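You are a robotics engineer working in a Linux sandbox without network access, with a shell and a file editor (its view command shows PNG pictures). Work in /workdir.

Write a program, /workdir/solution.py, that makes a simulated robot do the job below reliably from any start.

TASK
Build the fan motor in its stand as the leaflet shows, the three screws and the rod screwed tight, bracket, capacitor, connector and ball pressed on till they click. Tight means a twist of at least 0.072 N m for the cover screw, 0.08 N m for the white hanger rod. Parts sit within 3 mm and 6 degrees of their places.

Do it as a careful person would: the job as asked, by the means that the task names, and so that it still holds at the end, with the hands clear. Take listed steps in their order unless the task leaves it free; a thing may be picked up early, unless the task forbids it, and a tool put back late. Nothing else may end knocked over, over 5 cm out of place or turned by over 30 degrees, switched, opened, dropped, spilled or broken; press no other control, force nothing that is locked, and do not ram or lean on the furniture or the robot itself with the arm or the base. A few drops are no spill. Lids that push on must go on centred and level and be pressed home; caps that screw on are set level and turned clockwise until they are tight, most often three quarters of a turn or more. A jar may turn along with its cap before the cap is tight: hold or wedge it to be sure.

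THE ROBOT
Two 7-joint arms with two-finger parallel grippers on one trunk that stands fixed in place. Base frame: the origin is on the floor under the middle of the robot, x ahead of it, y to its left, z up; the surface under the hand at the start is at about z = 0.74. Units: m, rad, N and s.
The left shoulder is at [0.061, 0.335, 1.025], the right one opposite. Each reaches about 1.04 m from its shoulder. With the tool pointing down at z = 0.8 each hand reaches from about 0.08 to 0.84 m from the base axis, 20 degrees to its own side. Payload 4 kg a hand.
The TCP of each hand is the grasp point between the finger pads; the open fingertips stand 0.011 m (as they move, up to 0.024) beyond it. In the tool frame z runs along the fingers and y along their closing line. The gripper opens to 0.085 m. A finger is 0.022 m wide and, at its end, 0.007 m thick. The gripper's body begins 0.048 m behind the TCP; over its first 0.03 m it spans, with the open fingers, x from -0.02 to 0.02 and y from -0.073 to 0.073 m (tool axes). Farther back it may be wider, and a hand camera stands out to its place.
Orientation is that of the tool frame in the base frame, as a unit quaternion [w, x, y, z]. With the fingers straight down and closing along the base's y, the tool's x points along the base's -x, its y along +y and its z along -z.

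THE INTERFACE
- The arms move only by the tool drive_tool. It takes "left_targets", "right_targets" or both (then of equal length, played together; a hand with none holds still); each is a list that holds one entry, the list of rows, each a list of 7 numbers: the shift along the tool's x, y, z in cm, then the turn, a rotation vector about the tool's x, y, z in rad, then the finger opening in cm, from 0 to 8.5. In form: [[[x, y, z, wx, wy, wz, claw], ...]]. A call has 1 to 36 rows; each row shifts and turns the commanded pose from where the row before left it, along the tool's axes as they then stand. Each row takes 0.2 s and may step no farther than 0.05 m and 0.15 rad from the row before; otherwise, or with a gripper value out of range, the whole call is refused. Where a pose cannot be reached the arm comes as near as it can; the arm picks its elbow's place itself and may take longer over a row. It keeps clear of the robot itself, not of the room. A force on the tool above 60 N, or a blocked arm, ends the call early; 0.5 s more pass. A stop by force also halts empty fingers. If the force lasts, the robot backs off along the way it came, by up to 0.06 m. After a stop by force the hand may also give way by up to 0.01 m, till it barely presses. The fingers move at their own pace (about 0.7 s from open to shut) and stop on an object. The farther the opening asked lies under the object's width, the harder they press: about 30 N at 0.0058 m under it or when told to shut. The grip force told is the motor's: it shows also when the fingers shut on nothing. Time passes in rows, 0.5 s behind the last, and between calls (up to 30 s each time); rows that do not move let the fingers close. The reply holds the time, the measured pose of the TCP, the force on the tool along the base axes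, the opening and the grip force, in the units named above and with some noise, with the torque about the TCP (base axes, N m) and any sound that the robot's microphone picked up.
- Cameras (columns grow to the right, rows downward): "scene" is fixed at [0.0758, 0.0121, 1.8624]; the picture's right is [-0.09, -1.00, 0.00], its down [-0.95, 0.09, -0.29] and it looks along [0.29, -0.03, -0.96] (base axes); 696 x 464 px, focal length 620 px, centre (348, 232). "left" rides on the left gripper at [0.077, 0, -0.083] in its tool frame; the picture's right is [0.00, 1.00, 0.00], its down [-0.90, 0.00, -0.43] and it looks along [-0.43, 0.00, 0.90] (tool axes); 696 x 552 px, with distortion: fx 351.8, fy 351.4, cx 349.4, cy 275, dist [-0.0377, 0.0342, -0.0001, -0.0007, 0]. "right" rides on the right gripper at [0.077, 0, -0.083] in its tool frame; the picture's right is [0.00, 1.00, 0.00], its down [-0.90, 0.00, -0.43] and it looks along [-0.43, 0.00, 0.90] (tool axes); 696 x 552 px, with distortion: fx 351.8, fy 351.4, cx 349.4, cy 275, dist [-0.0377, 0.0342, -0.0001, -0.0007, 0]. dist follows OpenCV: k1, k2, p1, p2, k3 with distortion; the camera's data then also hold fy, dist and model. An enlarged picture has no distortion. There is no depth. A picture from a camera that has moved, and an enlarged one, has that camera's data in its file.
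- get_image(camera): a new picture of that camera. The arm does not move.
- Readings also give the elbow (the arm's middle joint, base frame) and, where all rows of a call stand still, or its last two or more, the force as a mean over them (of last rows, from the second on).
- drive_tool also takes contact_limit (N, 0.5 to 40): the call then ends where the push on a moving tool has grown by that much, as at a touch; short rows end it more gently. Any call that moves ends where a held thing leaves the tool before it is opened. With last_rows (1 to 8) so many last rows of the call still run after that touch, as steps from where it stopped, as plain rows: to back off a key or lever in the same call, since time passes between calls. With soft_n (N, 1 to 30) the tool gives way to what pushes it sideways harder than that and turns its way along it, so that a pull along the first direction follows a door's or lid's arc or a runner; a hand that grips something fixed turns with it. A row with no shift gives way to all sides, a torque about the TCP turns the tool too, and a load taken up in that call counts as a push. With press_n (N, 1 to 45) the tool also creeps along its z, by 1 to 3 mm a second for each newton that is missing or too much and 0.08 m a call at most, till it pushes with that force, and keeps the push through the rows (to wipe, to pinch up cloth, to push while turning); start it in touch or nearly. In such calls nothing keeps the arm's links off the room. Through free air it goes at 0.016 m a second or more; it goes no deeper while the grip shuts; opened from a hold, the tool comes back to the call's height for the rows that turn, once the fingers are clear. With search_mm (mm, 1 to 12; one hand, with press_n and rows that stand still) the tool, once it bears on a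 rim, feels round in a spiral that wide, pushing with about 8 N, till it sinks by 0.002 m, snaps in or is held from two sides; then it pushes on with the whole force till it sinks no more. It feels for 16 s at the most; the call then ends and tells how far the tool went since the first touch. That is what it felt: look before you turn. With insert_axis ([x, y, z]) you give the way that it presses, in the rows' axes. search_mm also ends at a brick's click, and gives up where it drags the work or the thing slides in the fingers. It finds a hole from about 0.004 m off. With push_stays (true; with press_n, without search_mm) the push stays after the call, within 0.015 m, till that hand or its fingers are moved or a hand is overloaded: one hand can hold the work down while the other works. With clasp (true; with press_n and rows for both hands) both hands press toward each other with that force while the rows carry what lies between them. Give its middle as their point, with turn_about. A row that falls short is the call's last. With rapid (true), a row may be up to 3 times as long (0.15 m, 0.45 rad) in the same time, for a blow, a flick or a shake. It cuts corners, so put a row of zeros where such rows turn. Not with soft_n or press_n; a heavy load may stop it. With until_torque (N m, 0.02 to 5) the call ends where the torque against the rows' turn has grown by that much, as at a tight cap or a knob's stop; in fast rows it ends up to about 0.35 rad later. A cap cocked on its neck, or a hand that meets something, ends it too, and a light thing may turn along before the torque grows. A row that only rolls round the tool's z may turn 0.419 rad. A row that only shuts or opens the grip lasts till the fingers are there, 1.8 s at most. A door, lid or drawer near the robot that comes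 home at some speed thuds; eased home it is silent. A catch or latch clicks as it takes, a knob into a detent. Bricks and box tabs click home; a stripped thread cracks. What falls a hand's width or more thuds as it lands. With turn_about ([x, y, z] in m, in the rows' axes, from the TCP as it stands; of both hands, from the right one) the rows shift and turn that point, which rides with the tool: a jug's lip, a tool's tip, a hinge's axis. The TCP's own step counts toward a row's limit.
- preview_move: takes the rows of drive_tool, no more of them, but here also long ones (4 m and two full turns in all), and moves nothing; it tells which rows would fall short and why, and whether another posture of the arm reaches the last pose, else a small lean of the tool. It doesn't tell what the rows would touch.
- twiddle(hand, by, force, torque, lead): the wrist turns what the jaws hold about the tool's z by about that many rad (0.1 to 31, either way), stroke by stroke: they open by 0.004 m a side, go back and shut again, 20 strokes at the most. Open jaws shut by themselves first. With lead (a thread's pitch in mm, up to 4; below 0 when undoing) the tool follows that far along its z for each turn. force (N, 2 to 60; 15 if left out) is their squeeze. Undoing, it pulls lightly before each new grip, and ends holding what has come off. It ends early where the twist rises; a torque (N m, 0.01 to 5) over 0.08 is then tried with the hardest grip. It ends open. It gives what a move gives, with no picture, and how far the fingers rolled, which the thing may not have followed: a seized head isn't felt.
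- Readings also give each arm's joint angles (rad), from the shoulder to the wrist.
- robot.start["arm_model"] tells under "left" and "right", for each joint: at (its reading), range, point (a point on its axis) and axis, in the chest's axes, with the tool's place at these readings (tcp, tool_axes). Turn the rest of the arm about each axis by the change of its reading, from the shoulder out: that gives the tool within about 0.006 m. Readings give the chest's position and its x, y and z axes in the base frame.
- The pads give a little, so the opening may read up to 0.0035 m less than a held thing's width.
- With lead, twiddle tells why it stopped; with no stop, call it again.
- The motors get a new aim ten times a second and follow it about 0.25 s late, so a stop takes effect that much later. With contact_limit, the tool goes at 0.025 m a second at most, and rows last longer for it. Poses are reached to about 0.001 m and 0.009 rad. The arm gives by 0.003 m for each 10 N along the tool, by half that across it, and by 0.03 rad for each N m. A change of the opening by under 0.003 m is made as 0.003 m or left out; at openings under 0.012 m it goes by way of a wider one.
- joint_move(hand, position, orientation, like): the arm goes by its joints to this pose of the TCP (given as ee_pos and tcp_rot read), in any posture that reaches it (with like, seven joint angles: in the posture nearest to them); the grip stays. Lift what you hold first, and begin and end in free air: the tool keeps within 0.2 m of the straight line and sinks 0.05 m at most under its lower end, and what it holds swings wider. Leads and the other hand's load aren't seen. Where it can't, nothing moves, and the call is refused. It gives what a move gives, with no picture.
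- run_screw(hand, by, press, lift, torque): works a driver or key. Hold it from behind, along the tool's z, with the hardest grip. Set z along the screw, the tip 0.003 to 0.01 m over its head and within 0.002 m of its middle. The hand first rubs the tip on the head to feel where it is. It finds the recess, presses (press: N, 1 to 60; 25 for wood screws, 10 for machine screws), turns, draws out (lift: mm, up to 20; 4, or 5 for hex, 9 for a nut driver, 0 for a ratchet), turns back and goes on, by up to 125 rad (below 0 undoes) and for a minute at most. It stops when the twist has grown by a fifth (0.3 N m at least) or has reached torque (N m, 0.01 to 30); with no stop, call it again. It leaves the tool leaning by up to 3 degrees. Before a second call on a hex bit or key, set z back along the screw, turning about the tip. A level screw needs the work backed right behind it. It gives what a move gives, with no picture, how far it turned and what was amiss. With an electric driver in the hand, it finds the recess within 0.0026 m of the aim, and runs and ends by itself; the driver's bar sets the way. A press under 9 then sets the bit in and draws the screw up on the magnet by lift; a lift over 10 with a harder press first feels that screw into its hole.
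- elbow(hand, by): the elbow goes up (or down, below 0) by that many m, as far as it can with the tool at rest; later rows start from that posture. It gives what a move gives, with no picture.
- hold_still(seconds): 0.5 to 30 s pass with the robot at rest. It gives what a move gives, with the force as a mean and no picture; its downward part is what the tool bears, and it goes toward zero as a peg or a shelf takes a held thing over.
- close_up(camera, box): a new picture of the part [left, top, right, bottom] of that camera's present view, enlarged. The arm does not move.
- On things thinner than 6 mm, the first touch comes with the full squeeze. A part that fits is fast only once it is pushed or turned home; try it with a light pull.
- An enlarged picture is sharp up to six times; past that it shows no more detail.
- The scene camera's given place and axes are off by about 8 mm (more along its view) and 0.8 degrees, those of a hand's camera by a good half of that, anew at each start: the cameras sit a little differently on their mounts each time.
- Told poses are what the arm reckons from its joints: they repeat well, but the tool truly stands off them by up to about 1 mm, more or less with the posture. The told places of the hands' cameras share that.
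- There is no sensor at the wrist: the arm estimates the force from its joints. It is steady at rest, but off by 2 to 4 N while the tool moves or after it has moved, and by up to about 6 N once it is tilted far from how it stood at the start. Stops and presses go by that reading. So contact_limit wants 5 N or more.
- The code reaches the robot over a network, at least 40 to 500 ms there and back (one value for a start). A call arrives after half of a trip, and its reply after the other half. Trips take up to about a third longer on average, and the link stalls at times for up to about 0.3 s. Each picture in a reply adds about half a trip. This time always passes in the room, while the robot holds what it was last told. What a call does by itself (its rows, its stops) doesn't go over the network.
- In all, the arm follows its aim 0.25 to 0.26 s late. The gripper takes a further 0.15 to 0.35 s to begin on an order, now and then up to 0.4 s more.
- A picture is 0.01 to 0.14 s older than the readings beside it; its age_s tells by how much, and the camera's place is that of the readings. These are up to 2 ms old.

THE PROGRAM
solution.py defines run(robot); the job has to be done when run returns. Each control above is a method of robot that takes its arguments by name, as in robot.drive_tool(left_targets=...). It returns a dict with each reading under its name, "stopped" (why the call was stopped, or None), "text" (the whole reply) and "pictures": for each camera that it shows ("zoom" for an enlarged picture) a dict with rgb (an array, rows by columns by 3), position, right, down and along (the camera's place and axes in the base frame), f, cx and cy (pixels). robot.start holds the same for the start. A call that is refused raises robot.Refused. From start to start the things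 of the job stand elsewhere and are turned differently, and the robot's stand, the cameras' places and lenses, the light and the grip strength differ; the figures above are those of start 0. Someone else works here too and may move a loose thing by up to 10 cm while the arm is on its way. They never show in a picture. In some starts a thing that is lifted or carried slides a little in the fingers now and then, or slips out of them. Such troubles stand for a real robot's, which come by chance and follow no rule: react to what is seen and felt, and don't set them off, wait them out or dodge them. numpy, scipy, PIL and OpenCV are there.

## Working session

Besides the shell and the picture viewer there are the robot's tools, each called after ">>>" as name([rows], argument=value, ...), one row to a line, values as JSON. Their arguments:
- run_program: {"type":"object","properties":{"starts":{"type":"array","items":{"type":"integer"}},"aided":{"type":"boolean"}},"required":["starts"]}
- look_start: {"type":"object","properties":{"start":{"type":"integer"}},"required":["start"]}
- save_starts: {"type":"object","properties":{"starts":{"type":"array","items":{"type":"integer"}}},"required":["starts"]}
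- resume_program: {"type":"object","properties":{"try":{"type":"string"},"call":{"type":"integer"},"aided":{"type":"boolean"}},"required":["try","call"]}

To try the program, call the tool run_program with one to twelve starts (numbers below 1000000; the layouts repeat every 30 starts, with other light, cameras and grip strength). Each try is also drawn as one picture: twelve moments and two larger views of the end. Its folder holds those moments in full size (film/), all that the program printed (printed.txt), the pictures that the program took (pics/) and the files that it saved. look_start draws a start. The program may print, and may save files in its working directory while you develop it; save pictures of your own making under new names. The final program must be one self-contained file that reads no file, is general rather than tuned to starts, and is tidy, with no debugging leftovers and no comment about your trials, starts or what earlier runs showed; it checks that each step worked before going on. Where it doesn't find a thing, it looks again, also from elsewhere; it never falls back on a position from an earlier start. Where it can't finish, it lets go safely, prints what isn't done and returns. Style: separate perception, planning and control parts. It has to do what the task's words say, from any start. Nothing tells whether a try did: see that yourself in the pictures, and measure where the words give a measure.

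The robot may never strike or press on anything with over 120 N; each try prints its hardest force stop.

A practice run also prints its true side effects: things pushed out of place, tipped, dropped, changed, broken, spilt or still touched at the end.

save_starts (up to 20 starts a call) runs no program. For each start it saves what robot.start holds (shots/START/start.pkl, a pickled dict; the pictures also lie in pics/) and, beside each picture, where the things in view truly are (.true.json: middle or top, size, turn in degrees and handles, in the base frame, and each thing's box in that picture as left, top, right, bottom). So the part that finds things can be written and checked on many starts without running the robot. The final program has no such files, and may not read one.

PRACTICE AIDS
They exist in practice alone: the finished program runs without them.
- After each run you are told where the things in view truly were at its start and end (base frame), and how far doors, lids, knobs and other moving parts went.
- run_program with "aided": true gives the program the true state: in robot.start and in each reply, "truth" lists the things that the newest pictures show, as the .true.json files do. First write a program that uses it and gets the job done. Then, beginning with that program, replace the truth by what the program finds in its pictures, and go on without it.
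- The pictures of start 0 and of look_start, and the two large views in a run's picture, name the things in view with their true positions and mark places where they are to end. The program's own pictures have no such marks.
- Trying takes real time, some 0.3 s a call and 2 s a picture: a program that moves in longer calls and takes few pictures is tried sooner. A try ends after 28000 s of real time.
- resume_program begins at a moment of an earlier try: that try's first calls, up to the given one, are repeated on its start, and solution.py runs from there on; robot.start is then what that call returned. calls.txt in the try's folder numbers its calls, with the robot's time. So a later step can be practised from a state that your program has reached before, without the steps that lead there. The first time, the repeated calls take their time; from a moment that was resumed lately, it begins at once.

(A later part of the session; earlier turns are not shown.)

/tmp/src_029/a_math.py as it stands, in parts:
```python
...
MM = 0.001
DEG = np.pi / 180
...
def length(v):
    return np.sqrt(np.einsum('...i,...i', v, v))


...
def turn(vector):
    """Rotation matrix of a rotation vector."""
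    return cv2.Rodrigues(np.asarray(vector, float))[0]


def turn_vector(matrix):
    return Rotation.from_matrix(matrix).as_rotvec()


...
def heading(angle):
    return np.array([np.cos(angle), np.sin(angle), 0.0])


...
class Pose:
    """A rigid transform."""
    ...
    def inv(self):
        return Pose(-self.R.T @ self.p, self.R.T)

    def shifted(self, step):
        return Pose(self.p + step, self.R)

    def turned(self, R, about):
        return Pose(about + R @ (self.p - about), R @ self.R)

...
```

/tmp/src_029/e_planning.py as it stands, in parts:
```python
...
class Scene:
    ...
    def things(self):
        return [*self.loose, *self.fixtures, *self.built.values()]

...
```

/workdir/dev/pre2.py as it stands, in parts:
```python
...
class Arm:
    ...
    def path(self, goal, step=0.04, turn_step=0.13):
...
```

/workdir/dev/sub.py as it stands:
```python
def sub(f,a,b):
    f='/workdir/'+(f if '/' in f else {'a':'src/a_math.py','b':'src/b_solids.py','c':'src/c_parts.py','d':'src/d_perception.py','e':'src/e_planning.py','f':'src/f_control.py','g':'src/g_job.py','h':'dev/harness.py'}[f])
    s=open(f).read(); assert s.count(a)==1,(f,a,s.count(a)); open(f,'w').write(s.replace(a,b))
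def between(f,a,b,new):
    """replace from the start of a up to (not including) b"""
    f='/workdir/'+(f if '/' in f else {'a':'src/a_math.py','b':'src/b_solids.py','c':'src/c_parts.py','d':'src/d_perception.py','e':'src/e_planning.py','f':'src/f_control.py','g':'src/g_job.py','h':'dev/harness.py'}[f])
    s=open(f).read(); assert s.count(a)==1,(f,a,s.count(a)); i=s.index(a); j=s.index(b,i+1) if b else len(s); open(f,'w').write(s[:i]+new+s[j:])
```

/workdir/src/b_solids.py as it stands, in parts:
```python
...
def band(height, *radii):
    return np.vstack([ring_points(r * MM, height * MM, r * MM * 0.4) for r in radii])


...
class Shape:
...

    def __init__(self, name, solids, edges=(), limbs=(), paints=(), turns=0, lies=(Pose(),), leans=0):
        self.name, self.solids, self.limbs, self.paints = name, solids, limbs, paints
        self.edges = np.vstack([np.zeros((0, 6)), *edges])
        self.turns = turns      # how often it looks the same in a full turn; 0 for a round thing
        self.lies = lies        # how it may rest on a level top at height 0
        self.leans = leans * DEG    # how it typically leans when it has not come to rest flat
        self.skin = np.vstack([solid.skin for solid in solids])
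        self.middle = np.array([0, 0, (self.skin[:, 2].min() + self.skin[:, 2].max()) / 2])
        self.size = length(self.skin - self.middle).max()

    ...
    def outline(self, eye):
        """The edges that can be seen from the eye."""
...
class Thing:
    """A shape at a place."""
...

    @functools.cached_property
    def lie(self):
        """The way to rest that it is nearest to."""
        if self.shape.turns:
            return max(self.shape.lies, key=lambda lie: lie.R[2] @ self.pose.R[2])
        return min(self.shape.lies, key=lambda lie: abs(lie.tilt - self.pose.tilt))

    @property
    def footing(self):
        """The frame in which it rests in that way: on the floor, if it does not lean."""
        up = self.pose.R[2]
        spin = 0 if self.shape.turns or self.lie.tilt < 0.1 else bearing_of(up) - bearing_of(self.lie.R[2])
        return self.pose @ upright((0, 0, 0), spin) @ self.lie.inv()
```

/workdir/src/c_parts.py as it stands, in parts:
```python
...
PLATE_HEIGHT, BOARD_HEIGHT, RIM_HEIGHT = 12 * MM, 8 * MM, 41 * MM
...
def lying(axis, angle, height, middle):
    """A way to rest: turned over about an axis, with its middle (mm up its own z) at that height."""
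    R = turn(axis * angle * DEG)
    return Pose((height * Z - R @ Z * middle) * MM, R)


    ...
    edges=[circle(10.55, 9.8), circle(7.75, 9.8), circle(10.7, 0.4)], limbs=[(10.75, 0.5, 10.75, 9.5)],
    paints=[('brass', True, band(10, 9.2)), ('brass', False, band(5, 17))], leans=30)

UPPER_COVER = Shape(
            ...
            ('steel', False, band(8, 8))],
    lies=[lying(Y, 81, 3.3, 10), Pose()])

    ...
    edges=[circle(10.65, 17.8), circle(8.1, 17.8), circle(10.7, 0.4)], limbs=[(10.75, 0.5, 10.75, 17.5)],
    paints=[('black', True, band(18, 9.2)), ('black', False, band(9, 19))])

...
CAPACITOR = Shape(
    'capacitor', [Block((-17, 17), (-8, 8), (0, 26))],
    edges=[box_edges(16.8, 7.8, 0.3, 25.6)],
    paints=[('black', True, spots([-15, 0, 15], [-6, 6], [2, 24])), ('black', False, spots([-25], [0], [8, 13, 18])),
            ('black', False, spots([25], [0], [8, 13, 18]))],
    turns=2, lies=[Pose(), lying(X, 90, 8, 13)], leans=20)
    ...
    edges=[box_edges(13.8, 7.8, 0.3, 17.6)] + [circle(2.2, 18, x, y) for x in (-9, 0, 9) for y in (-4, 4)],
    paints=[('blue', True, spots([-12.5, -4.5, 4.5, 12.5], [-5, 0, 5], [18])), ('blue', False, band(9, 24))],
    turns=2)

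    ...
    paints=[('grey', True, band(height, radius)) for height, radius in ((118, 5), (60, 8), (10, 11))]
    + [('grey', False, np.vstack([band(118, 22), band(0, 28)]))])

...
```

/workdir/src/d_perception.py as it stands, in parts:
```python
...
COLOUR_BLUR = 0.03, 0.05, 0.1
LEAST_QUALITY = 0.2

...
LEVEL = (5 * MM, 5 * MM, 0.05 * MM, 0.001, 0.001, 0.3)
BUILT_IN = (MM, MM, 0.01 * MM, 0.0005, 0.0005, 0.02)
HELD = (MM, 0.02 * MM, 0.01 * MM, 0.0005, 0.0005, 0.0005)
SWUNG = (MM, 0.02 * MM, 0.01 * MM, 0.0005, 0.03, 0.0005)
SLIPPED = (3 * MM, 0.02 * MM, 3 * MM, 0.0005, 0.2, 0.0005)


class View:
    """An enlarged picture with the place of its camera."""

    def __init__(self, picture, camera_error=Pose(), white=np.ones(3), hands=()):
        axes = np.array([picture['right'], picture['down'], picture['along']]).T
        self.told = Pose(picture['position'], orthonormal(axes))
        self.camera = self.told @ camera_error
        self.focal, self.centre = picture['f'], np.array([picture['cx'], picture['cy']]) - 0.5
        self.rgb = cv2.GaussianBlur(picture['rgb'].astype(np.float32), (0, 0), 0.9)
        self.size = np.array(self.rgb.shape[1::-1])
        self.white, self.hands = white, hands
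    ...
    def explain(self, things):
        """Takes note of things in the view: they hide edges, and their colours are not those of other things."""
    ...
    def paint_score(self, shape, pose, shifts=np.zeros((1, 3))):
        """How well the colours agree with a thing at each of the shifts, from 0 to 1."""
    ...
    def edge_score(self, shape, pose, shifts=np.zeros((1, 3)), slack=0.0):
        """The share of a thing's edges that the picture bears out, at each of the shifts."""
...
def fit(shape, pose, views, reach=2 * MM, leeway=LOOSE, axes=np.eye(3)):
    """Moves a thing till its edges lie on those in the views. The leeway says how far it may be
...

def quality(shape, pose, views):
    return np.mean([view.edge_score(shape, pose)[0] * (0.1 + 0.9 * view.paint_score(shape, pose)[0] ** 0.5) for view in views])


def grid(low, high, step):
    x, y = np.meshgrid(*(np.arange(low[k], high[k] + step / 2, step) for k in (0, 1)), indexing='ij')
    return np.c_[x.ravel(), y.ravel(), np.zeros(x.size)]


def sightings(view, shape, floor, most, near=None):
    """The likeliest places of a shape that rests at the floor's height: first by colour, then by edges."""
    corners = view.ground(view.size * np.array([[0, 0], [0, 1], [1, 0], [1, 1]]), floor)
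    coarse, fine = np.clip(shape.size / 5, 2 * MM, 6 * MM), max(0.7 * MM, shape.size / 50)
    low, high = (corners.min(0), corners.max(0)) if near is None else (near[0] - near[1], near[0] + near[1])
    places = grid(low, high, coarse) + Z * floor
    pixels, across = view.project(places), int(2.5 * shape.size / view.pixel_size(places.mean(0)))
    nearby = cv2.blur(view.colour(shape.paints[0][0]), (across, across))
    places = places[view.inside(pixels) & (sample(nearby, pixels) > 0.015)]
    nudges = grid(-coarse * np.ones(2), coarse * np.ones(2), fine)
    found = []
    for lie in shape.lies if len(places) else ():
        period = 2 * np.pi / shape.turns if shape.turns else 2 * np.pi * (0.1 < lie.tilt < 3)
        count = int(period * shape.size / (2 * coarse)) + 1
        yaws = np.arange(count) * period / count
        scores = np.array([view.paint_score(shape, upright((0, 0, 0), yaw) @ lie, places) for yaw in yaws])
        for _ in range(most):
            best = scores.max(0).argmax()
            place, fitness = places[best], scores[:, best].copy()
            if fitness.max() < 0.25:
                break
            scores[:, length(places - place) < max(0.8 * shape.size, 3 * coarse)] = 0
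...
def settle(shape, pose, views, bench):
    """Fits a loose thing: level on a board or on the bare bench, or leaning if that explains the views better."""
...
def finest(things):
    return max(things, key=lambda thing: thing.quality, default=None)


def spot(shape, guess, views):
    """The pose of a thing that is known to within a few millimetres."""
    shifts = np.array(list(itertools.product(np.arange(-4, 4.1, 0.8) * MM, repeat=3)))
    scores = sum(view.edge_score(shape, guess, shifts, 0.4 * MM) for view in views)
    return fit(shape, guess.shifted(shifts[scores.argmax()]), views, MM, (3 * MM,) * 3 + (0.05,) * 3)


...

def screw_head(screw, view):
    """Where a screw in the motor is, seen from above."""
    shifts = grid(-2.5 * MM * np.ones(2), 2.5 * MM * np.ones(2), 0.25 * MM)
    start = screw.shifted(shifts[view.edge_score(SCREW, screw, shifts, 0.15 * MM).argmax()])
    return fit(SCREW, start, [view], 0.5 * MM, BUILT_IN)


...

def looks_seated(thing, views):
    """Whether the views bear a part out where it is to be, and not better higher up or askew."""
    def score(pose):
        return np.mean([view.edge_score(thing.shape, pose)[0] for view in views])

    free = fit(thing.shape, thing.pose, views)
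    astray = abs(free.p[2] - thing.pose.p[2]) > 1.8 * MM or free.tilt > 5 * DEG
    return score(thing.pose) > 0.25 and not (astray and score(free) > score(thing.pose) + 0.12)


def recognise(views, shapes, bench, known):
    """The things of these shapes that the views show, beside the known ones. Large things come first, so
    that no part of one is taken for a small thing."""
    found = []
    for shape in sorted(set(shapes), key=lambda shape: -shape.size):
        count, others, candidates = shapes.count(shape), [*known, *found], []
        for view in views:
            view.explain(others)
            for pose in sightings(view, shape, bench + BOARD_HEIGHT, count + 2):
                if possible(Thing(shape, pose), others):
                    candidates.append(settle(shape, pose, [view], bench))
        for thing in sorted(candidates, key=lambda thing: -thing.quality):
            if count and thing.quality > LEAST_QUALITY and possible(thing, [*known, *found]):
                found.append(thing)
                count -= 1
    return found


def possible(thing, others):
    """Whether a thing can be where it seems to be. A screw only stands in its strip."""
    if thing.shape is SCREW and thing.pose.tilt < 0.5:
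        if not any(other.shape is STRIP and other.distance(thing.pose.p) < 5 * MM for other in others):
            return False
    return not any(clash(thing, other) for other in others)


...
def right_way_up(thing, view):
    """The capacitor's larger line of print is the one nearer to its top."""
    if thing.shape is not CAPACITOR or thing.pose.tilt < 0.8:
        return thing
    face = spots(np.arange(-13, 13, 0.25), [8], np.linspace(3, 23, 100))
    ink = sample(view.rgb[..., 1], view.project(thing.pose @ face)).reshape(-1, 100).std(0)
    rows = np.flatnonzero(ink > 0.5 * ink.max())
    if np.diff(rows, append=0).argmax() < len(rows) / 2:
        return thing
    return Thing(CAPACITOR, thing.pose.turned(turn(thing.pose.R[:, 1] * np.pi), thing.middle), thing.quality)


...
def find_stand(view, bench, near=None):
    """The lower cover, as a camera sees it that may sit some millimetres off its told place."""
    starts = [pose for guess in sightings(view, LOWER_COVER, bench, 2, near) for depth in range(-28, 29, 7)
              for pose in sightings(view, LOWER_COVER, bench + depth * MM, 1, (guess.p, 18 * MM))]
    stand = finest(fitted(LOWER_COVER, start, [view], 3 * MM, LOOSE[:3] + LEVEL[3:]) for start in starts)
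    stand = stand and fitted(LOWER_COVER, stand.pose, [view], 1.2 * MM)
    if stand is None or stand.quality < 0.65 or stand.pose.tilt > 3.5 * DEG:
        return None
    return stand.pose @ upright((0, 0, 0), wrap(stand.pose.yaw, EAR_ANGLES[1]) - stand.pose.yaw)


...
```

View /tmp/m.png

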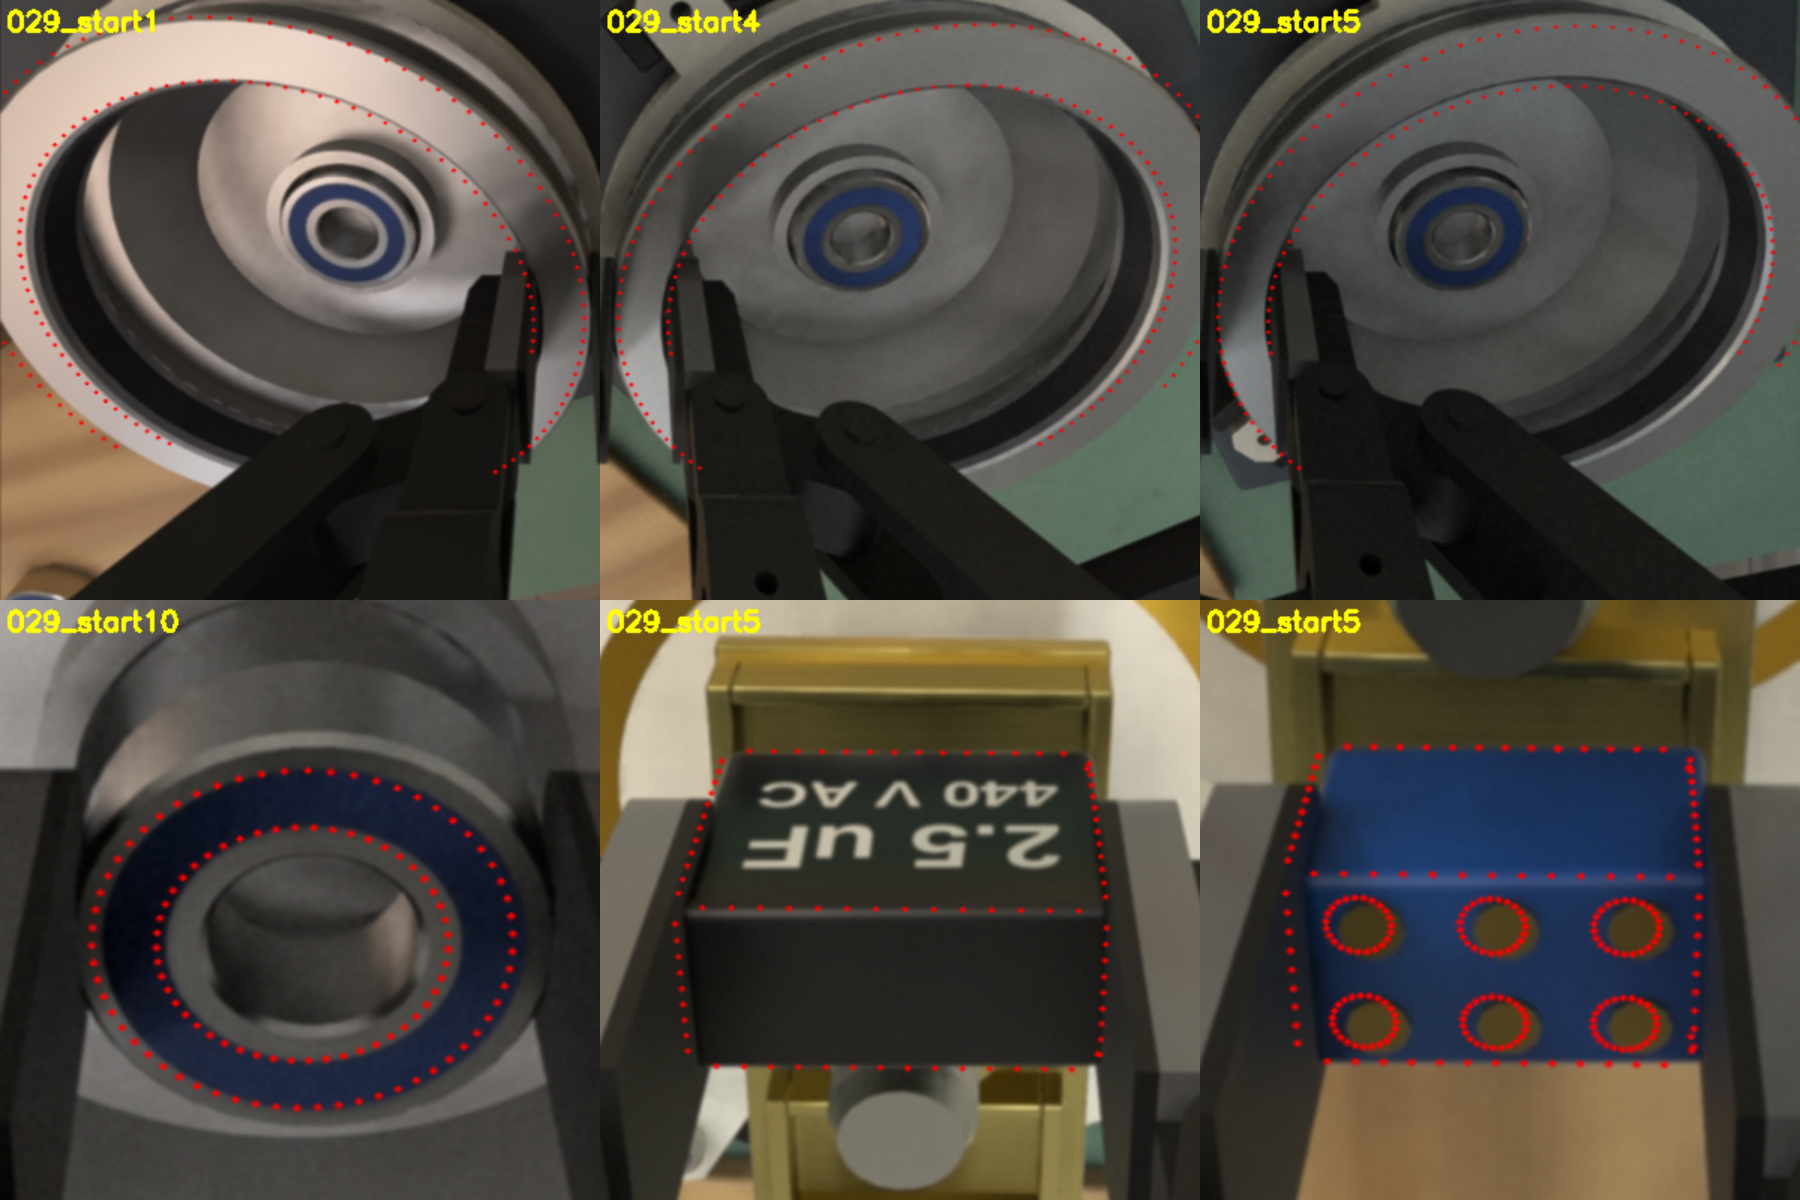

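```bash
cd /workdir; cat > /tmp/p.py <<'E'
import sys; sys.path.insert(0,'dev')
from sub import *
# ---- shapes
sub('b',"turns=0, lies=(Pose(),), leans=0):","turns=0, lies=(Pose(),), leans=0, cues=(1, 0.5)):")
sub('b',"""        self.skin = np.vstack([solid.skin for solid in solids])
""","""        self.cues = cues        # how much its edges and its paints count in telling it
        self.skin = np.vstack([solid.skin for solid in solids])
""")
sub('c',"""('brass', False, band(5, 17))], leans=30)""","""('brass', False, band(5, 17))],
    lies=[Pose(), lying(Y, 90, 10.8, 5)], leans=30)""")
sub('c',"""    lies=[lying(Y, 81, 3.3, 10), Pose()])""","""    lies=[lying(Y, 81, 3.3, 10), Pose()], cues=(0.35, 2.5))""")
sub('c',"""('black', False, band(9, 19))])""","""('black', False, band(9, 19))],
    lies=[Pose(), lying(Y, 90, 10.8, 9)])""")
sub('c',"""('blue', False, band(9, 24))],
    turns=2)""","""('blue', False, band(9, 24))],
    turns=2, lies=[Pose(), lying(X, 90, 8, 9)])""")
sub('c',"""np.vstack([band(118, 22), band(0, 28)]))])""","""np.vstack([band(118, 22), band(0, 28)]))],
    lies=[Pose(), lying(Y, 92.5, 12.7, 59)])""")
sub('b','''    @property
    def footing(self):''','''    @property
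    def fallen(self):
        return self.lie.tilt > 0.1

    @property
    def footing(self):''')
sub('b',"spin = 0 if self.shape.turns or self.lie.tilt < 0.1 else","spin = 0 if self.shape.turns or not self.fallen else")
# ---- perception
sub('d',"LEAST_QUALITY = 0.2","LEAST_QUALITY, GOOD_QUALITY = 0.3, 0.65")
between('d',"BUILT_IN = ","\n\nclass View","""BUILT_IN = (MM, MM, 0.01 * MM, 0.0005, 0.0005, 0.02)
HELD = (MM, MM, 0.01 * MM, 0.0005, 0.0005, 0.0005)
SPOTTED = (3 * MM, 3 * MM, 3 * MM, 0.05, 0.05, 0.05)
""")
between('d',"def quality(","def grid(",'''def evidence(shape, pose, views):
    return np.mean([view.edge_score(shape, pose)[0] for view in views])


def quality(shape, pose, views):
    """How well the views bear a thing out by its edges and its paints, from 0 to 1."""
    def merit(view):
        shown = len(view.outline(shape, pose)[0]) / max(len(shape.outline(pose.inv() @ view.camera.p)), 1)
        edges, paints = np.r_[view.edge_score(shape, pose), view.paint_score(shape, pose)] ** shape.cues
        return shown ** 0.5 * edges * (0.1 + 0.9 * paints)

    return np.mean([merit(view) for view in views])


''')
sub('d',"def sightings(view, shape, floor, most, near=None):","def sightings(view, shape, floor, most, near=None, lies=None):")
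sub('d',"""    for lie in shape.lies if len(places) else ():
        period = 2 * np.pi / shape.turns if shape.turns else 2 * np.pi * (0.1 < lie.tilt < 3)
""","""    for lie in (lies or shape.lies) if len(places) else ():
        period = 2 * np.pi if lie.tilt > 0.1 else 2 * np.pi / shape.turns if shape.turns else 0
""")
between('d',"def spot(","def screw_head(",'''def spot(shape, guess, views, reach, turns=()):
    """Finds a thing in mid-air or on other things. It is within reach of the guess, or of the guess after
    one of the turns."""
    shifts = np.array(list(itertools.product(np.linspace(-reach, reach, 13), repeat=3)))
    trials = []
    for vector in [0 * Z, *turns]:
        pose = guess.turned(turn(vector), guess @ shape.middle)
        scores = sum(view.edge_score(shape, pose, shifts, reach / 12) for view in views)
        pose = fit(shape, pose.shifted(shifts[scores.argmax()]), views, reach / 5, SPOTTED)
        trials.append(Thing(shape, pose, evidence(shape, pose, views) - 0.06 * bool(trials)))
    return finest(trials)


def swings(axis):
    """The turns that a thing may have made between the pads."""
    return [axis * angle * DEG for angle in (-24, -12, 12, 24)]


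def perched(shape, guess, views):
    """Finds a part that rests on the motor or its stand, maybe askew."""
    return spot(shape, guess, views, 9 * MM, [heading(k * np.pi / 2) * min(0.25, 5 * MM / shape.size) for k in range(4)])


def held_pose(thing, tool, own, side):
    """Where a thing is between the fingers. The hand's own view tells that best, but not whether the thing has
    slid along the fingers or swung between them. The view from the side does, if it is by more than a little."""
    shape, pose = thing.shape, thing.pose
    seen = spot(shape, pose, [own, side], 3 * MM)
    if seen.quality < GOOD_QUALITY:
        seen = max(seen, spot(shape, pose, [own, side], 7 * MM, swings(tool.R[:, 1])),
                   key=lambda trial: trial.quality + 0.04 * (trial is seen))
    if seen.quality > LEAST_QUALITY:
        swung, slid = seen.pose.R @ pose.R.T, (seen.middle - thing.middle) @ tool.R
        if length(turn_vector(swung)) * shape.size > 0.8 * MM:
            pose = pose.turned(swung, thing.middle)
        pose = pose.shifted(tool.R @ (slid * [1, 1, abs(slid[2]) > 1.2 * MM]))
    return fit(shape, pose, [own], 1.2 * MM, HELD, tool.R)


''')
between('d',"def looks_seated(","def possible(",'''def looks_seated(thing, views):
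    """Whether the views bear a part out where it is to be, and not better higher up or askew."""
    free = fit(thing.shape, thing.pose, views)
    astray = abs(free.p[2] - thing.pose.p[2]) > 1.8 * MM or free.tilt > 5 * DEG
    there, elsewhere = (evidence(thing.shape, pose, views) for pose in (thing.pose, free))
    return there > LEAST_QUALITY and not (astray and elsewhere > there + 0.12)


def recognise(views, shapes, bench, known):
    """The things of these shapes that the views show, beside the known ones. Large things come first, so
    that no part of one is taken for a small thing."""
    found = []
    for shape in sorted(set(shapes), key=lambda shape: -shape.size):
        count, others, candidates, chosen = shapes.count(shape), [*known, *found], [], []
        for view in views:
            view.explain(others)
        for lie in shape.lies:
            if len(chosen) == count and chosen[-1].quality > GOOD_QUALITY:
                break
            candidates += [settle(shape, pose, [view], bench) for view in views
                           for pose in sightings(view, shape, bench + BOARD_HEIGHT, count + 2, lies=[lie])
                           if possible(Thing(shape, pose), others)]
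            chosen = []
            for thing in sorted(candidates, key=lambda thing: -thing.quality):
                if len(chosen) < count and thing.quality > LEAST_QUALITY and possible(thing, others + chosen):
                    chosen.append(thing)
        found += chosen
    return found


''')
sub('d',"""    if thing.shape is not CAPACITOR or thing.pose.tilt < 0.8:""","""    if thing.shape is not CAPACITOR or not thing.fallen:""")
sub('d',"stand.quality < 0.65","stand.quality < GOOD_QUALITY")
E
python3 /tmp/p.py; export OMP_NUM_THREADS=1 OPENBLAS_NUM_THREADS=1; (python3 dev/ev.py 0 2 > /tmp/e0 2>&1 & python3 dev/ev.py 1 2 > /tmp/e1 2>&1; wait); cat /tmp/e0 /tmp/e1
```

```text
020_start1 17s 
020_start2 20s 
021_start10 20s 
021_start17 17s 
021_start22 17s 
021_start6 24s 
021_start8 17s 
026_start0 16s 
029_start1 18s MISS screw [-120. -122.  750.] t81; FALSE screw [-207. -377.  751.] 0.38
029_start11 18s 
029_start4 16s 
bearing [0.89 0.89 0.9  0.9 ] med 0.93 | rotor ring [0.93 0.97 0.98 0.98] med 0.98 | stator [0.52 0.55 0.71 0.71] med 0.71 | spacer [0.66 0.82 0.86 0.86] med 0.87 | upper cover [0.79 0.8  0.82 0.83] med 0.85 | collar [0.8  0.82 0.83 0.83] med 0.84 | bell [0.83 0.85 0.86 0.86] med 0.87 | screw [0.37 0.39 0.56 0.57] med 0.74 | bracket [0.72 0.73 0.73 0.74] med 0.76 | capacitor [0.65 0.65 0.66 0.69] med 0.71 | connector [0.7  0.74 0.75 0.76] med 0.77 | rod [0.64 0.65 0.66 0.69] med 0.69 | ball [0.81 0.82 0.83 0.83] med 0.84 | screwdriver [0.57 0.58 0.58 0.58] med 0.60 | screw strip [0.48 0.54 0.55 0.56] med 0.59 | rss 347
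020_start11 20s 
020_start24 17s 
021_start14 17s 
021_start19 16s 
021_start3 19s 
021_start7 18s 
025_start2 18s 
026_start6 19s FALSE spacer [-162.  427.  745.] 0.88
029_start10 19s 
029_start17 20s 
029_start5 17s 
bearing [0.87 0.89 0.9  0.9 ] med 0.92 | rotor ring [0.98 0.98 0.98 0.98] med 0.98 | stator [0.38 0.4  0.6  0.69] med 0.69 | spacer [0.57 0.68 0.69 0.85] med 0.86 | upper cover [0.82 0.83 0.83 0.84] med 0.85 | collar [0.81 0.84 0.84 0.85] med 0.86 | bell [0.83 0.83 0.83 0.85] med 0.86 | screw [0.37 0.55 0.58 0.62] med 0.74 | bracket [0.65 0.69 0.71 0.72] med 0.76 | capacitor [0.55 0.61 0.64 0.68] med 0.71 | connector [0.69 0.73 0.74 0.75] med 0.80 | rod [0.42 0.65 0.66 0.66] med 0.69 | ball [0.81 0.82 0.82 0.82] med 0.85 | screwdriver [0.51 0.52 0.54 0.58] med 0.60 | screw strip [0.45 0.48 0.52 0.56] med 0.57 | rss 330
```

```bash
cd /workdir && wc -l src/*.py dev/harness.py && cat src/a_math.py src/b_solids.py
```

```text
   122 src/a_math.py
   206 src/b_solids.py
   164 src/c_parts.py
   429 src/d_perception.py
   436 src/e_planning.py
   150 src/f_control.py
   532 src/g_job.py
   158 dev/harness.py
  2197 total
import copy
import functools
import itertools
from collections import namedtuple

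import cv2
import numpy as np
from scipy import ndimage
from scipy.optimize import least_squares
from scipy.spatial.transform import Rotation

MM = 0.001
DEG = np.pi / 180
X, Y, Z = np.eye(3)


# ======================================================================================
# Geometry
# ======================================================================================

def length(v):
    return np.sqrt(np.einsum('...i,...i', v, v))


def largest(v):
    return np.maximum(np.maximum(v[..., 0], v[..., 1]), v[..., 2])


def unit(v):
    return v / np.maximum(length(v), 1e-12)[..., None]


def turn(vector):
    """Rotation matrix of a rotation vector."""
    return cv2.Rodrigues(np.asarray(vector, float))[0]


def turn_vector(matrix):
    return Rotation.from_matrix(matrix).as_rotvec()


def orthonormal(matrix):
    left, _, right = np.linalg.svd(matrix)
    return left @ right


def wrap(angle, period=2 * np.pi):
    return (angle + period / 2) % period - period / 2


def heading(angle):
    return np.array([np.cos(angle), np.sin(angle), 0.0])


def bearing_of(v):
    return np.arctan2(v[1], v[0])


def angle_between(a, b):
    return np.arccos(np.clip(unit(a) @ unit(b), -1, 1))


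def swing(a, b):
    """The smallest rotation that takes direction a to direction b."""
    axis = np.cross(a, b)
    if length(axis) < 1e-9:
        axis = np.cross(a, X if abs(a[0]) < 0.9 else Y)
    return turn(unit(axis) * angle_between(a, b))


class Pose:
    """A rigid transform."""

    def __init__(self, p=(0, 0, 0), R=None):
        self.p = np.array(p, float)
        self.R = np.eye(3) if R is None else np.array(R, float)

    def __matmul__(self, other):
        if isinstance(other, Pose):
            return Pose(self.p + self.R @ other.p, self.R @ other.R)
        return np.asarray(other) @ self.R.T + self.p

    def inv(self):
        return Pose(-self.R.T @ self.p, self.R.T)

    def shifted(self, step):
        return Pose(self.p + step, self.R)

    def turned(self, R, about):
        return Pose(about + R @ (self.p - about), R @ self.R)

    @property
    def axis(self):
        return self.R[:, 2]

    @property
    def tilt(self):
        return angle_between(self.axis, Z)

    @property
    def yaw(self):
        return bearing_of((swing(self.axis, Z) @ self.R)[:, 0])


def upright(p, yaw=0.0):
    return Pose(p, turn(Z * yaw))


def pointing_down(p, bearing):
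    """Tool pose with the fingers straight down and the camera on the side of the bearing."""
    return Pose(p, turn(Z * bearing) @ np.diag([1.0, -1.0, -1.0]))


def leaning(tool, towards, angle, about):
    """The tool leant over about a point, so that its wrist comes towards a bearing."""
    return tool.turned(turn(heading(towards + np.pi / 2) * angle), about)


def lean_and_bearing(tool):
    """Splits a tool's orientation into its lean from straight down and its bearing."""
    lean = swing(-Z, tool.axis)
    return turn_vector(lean), bearing_of((lean.T @ tool.R)[:, 0])


# ======================================================================================
# Shapes: solids to keep clear of, edges and colours to look for (figures in mm)
# ======================================================================================

class Turned:
    """A solid of revolution about its z axis, given by its outline as (radius, height)."""

    CELL = 0.25 * MM
    STRIDES = (np.cumsum(np.minimum(0.3 * 1.35 ** np.arange(45), 6)) + 0.5) * MM

    def __init__(self, *outline, spacing=5):
        outline = np.array(outline, float) * MM
        self.low, self.high = np.array([0, outline[:, 1].min() - 2 * MM]), outline.max(0)
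        cells = (outline - self.low) / self.CELL
        inside = np.zeros(cells.max(0).astype(int)[::-1] + 9, np.uint8)
        cv2.fillPoly(inside, [np.round(cells).astype(np.int32)], 1)
        self.table = (ndimage.distance_transform_edt(1 - inside) - ndimage.distance_transform_edt(inside)).T
        self.table = (self.table + inside.T) * self.CELL
        self.skin = np.vstack([ring_points(r, z, spacing * MM) for r, z in along(outline, spacing * MM)])
        self.box = Block(*np.array([[-self.high[0], self.high[0]]] * 2 + [[self.low[1], self.high[1]]]) / MM, spacing=500)

    def distance(self, points):
        cells = np.stack([np.hypot(points[..., 0], points[..., 1]), points[..., 2] - self.low[1]], -1) / self.CELL
        near = np.clip(np.round(cells), 0, np.array(self.table.shape) - 1).astype(int)
        beyond = np.maximum(np.abs(cells - near) - 0.5, 0) * self.CELL
        here = self.table[near[..., 0], near[..., 1]]
        return np.where(here > 0, np.hypot(here, length(beyond)), here)

    def crossed(self, starts, directions, ends):
        """Which of the rays pass through it before they end."""
        enters, leaves = self.box.passage(starts, directions)
        ray, stride = np.nonzero((self.STRIDES > enters[:, None]) & (self.STRIDES < np.minimum(leaves, ends)[:, None]))
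        inside = self.distance(starts[ray] + directions[ray] * self.STRIDES[stride, None]) < -0.2 * MM
        return np.bincount(ray[inside], minlength=len(starts)) > 0


class Block:
    """A box, given by its spans along x, y and z."""

    def __init__(self, *spans, at=Pose(), spacing=5):
        spans = np.sort(np.array(spans, float)) * MM
        self.inverse, self.half = at.inv().shifted(-spans.mean(1)), np.ptp(spans, axis=1) / 2
        counts = np.ceil(2 * self.half / (spacing * MM)).astype(int) + 1
        cells = np.stack(np.meshgrid(*(np.linspace(-1, 1, n) for n in counts)), -1).reshape(-1, 3)
        self.skin = at @ (spans.mean(1) + self.half * cells[np.abs(cells).max(1) == 1])

    def distance(self, points):
        out = np.abs(self.inverse @ points) - self.half
        return length(np.maximum(out, 0)) + np.minimum(largest(out), 0)

    def passage(self, starts, directions, inset=0.0):
        """How far along each ray it enters and leaves."""
        pace = 1 / (directions @ self.inverse.R.T + 1e-12)
        middle, half = -(self.inverse @ starts) * pace, (self.half - inset) * np.abs(pace)
        return largest(middle - half), -largest(-middle - half)

    def crossed(self, starts, directions, ends):
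        enters, leaves = self.passage(starts, directions, 0.45 * MM)
        return np.maximum(enters, 0.8 * MM) < np.minimum(leaves, ends)


def tube(bore, radius, bottom, top):
    return Turned((bore, bottom), (radius, bottom), (radius, top), (bore, top))


def along(corners, spacing):
    """Points along a polyline."""
    return np.vstack([np.linspace(a, b, int(length(b - a) / spacing) + 2)
                      for a, b in zip(corners[:-1], corners[1:])])


def ring_points(radius, height, spacing):
    count = int(max(8, 2 * np.pi * radius / spacing))
    angles = (np.arange(count) + 0.5) * 2 * np.pi / count
    return np.c_[radius * np.cos(angles), radius * np.sin(angles), np.full(count, height)]


def circle(radius, height, x=0, y=0):
    """An edge, as rows of point and direction."""
    points = ring_points(radius * MM, height * MM, np.sqrt(radius) * 0.4 * MM)
    return np.c_[points + np.array([x, y, 0]) * MM, unit(np.cross(Z, points))]


def segment(start, end):
    start, end = np.array(start) * MM, np.array(end) * MM
    points = np.linspace(start, end, int(2.5 * np.sqrt(length(end - start) / MM)) + 2)[1:-1]
    return np.c_[points, np.tile(unit(end - start), (len(points), 1))]


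def frame(xs, ys, height):
    corners = [(xs[0], ys[0], height), (xs[1], ys[0], height), (xs[1], ys[1], height), (xs[0], ys[1], height)]
    return np.vstack([segment(corners[k - 1], corners[k]) for k in range(4)])


def box_edges(half_x, half_y, bottom, top):
    posts = [segment((i * half_x, j * half_y, bottom), (i * half_x, j * half_y, top)) for i in (-1, 1) for j in (-1, 1)]
    return np.vstack([frame((-half_x, half_x), (-half_y, half_y), z) for z in (bottom, top)] + posts)


def thrice(edges):
    """Edges repeated at the three ears."""
    return np.vstack([(edges.reshape(-1, 3) @ turn(Z * angle).T).reshape(-1, 6) for angle in EAR_ANGLES])


def band(height, *radii):
    return np.vstack([ring_points(r * MM, height * MM, r * MM * 0.4) for r in radii])


def spots(xs, ys, zs):
    return np.array(list(itertools.product(xs, ys, zs)), float) * MM


class Shape:
    """What a thing is like. Paints are (colour, whether it shows, where); limbs are the round
    walls (radius, height, radius, height) whose outline depends on where they are seen from."""

    def __init__(self, name, solids, edges=(), limbs=(), paints=(), turns=0, lies=(Pose(),), leans=0, cues=(1, 0.5)):
        self.name, self.solids, self.limbs, self.paints = name, solids, limbs, paints
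        self.edges = np.vstack([np.zeros((0, 6)), *edges])
        self.turns = turns      # how often it looks the same in a full turn; 0 for a round thing
        self.lies = lies        # how it may rest on a level top at height 0
        self.leans = leans * DEG    # how it typically leans when it has not come to rest flat
        self.cues = cues        # how much its edges and its paints count in telling it
        self.skin = np.vstack([solid.skin for solid in solids])
        self.middle = np.array([0, 0, (self.skin[:, 2].min() + self.skin[:, 2].max()) / 2])
        self.size = length(self.skin - self.middle).max()

    def distance(self, points):
        return np.min([solid.distance(points) for solid in self.solids], axis=0)

    def hides(self, points, eye):
        """Which of the points this shape hides from the eye."""
        directions, ends = unit(eye - points), length(eye - points) - 40 * MM
        if not np.any(length(np.cross(self.middle - points, directions)) < self.size):
            return np.zeros(len(points), bool)
        return np.any([solid.crossed(points, directions, ends) for solid in self.solids], axis=0)

    def coat(self, pose):
        """The paints by which it is known in a pose. A thing that has fallen over shows its first colour along
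        its axis, and none of that round its outline."""
        if len(self.lies) == 1 or pose.tilt < 1:
            return self.paints
        side, top = unit(np.cross(pose.R[2], Z)), 2 * self.middle[2]
        heights = np.linspace(0.1, 0.9, 6) * top
        halves = np.outer([np.abs(self.skin[np.abs(self.skin[:, 2] - z) < 3 * MM] @ side).max() for z in heights], side)
        axis, colour = np.outer(heights, Z), self.paints[0][0]
        return [(colour, True, np.vstack([axis - 0.4 * halves, axis + 0.4 * halves])),
                (colour, False, np.vstack([axis + k * (halves + 3 * MM * side) for k in (-1, 1)])),
                (colour, False, np.array([-4 * MM * Z, (top + 4 * MM) * Z]))]

    def detail(self, point, radius):
        """The same shape with only the edges near a point."""
        shape = copy.copy(self)
        shape.edges, shape.limbs = self.edges[length(self.edges[:, :3] - point) < radius], ()
        return shape

    def outline(self, eye):
        """The edges that can be seen from the eye."""
        edges = [self.edges]
        for r0, z0, r1, z1 in self.limbs:
            facing = (r0 * MM + (r1 - r0) / (z1 - z0) * (eye[2] - z0 * MM)) / max(np.hypot(*eye[:2]), MM)
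            if abs(facing) < 0.8:
                for angle in bearing_of(eye) + np.arccos(facing) * np.array([-1, 1]):
                    edges.append(segment(heading(angle) * r0 + Z * z0, heading(angle) * r1 + Z * z1))
        edges = np.vstack(edges)
        end_on = np.abs(np.sum(unit(eye - edges[:, :3]) * edges[:, 3:], axis=1)) > 0.96
        return edges[~end_on & ~self.hides(edges[:, :3], eye)]


class Thing:
    """A shape at a place."""

    def __init__(self, shape, pose, quality=1.0):
        self.shape, self.pose, self.quality = shape, pose, quality
        self.middle = pose @ shape.middle

    def skin(self):
        return self.pose @ self.shape.skin

    def distance(self, points):
        return self.shape.distance(self.pose.inv() @ points)

    def hides(self, points, eye):
        inverse = self.pose.inv()
        return self.shape.hides(inverse @ points, inverse @ eye)

    def lie(self):
        """The way to rest that it is nearest to."""
        if self.shape.turns:
            return max(self.shape.lies, key=lambda lie: lie.R[2] @ self.pose.R[2])
        return min(self.shape.lies, key=lambda lie: abs(lie.tilt - self.pose.tilt))

    @property
    def fallen(self):
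        return self.lie.tilt > 0.1

    @property
    def footing(self):
        """The frame in which it rests in that way: on the floor, if it does not lean."""
        up = self.pose.R[2]
        spin = 0 if self.shape.turns or not self.fallen else bearing_of(up) - bearing_of(self.lie.R[2])
        return self.pose @ upright((0, 0, 0), spin) @ self.lie.inv()
```

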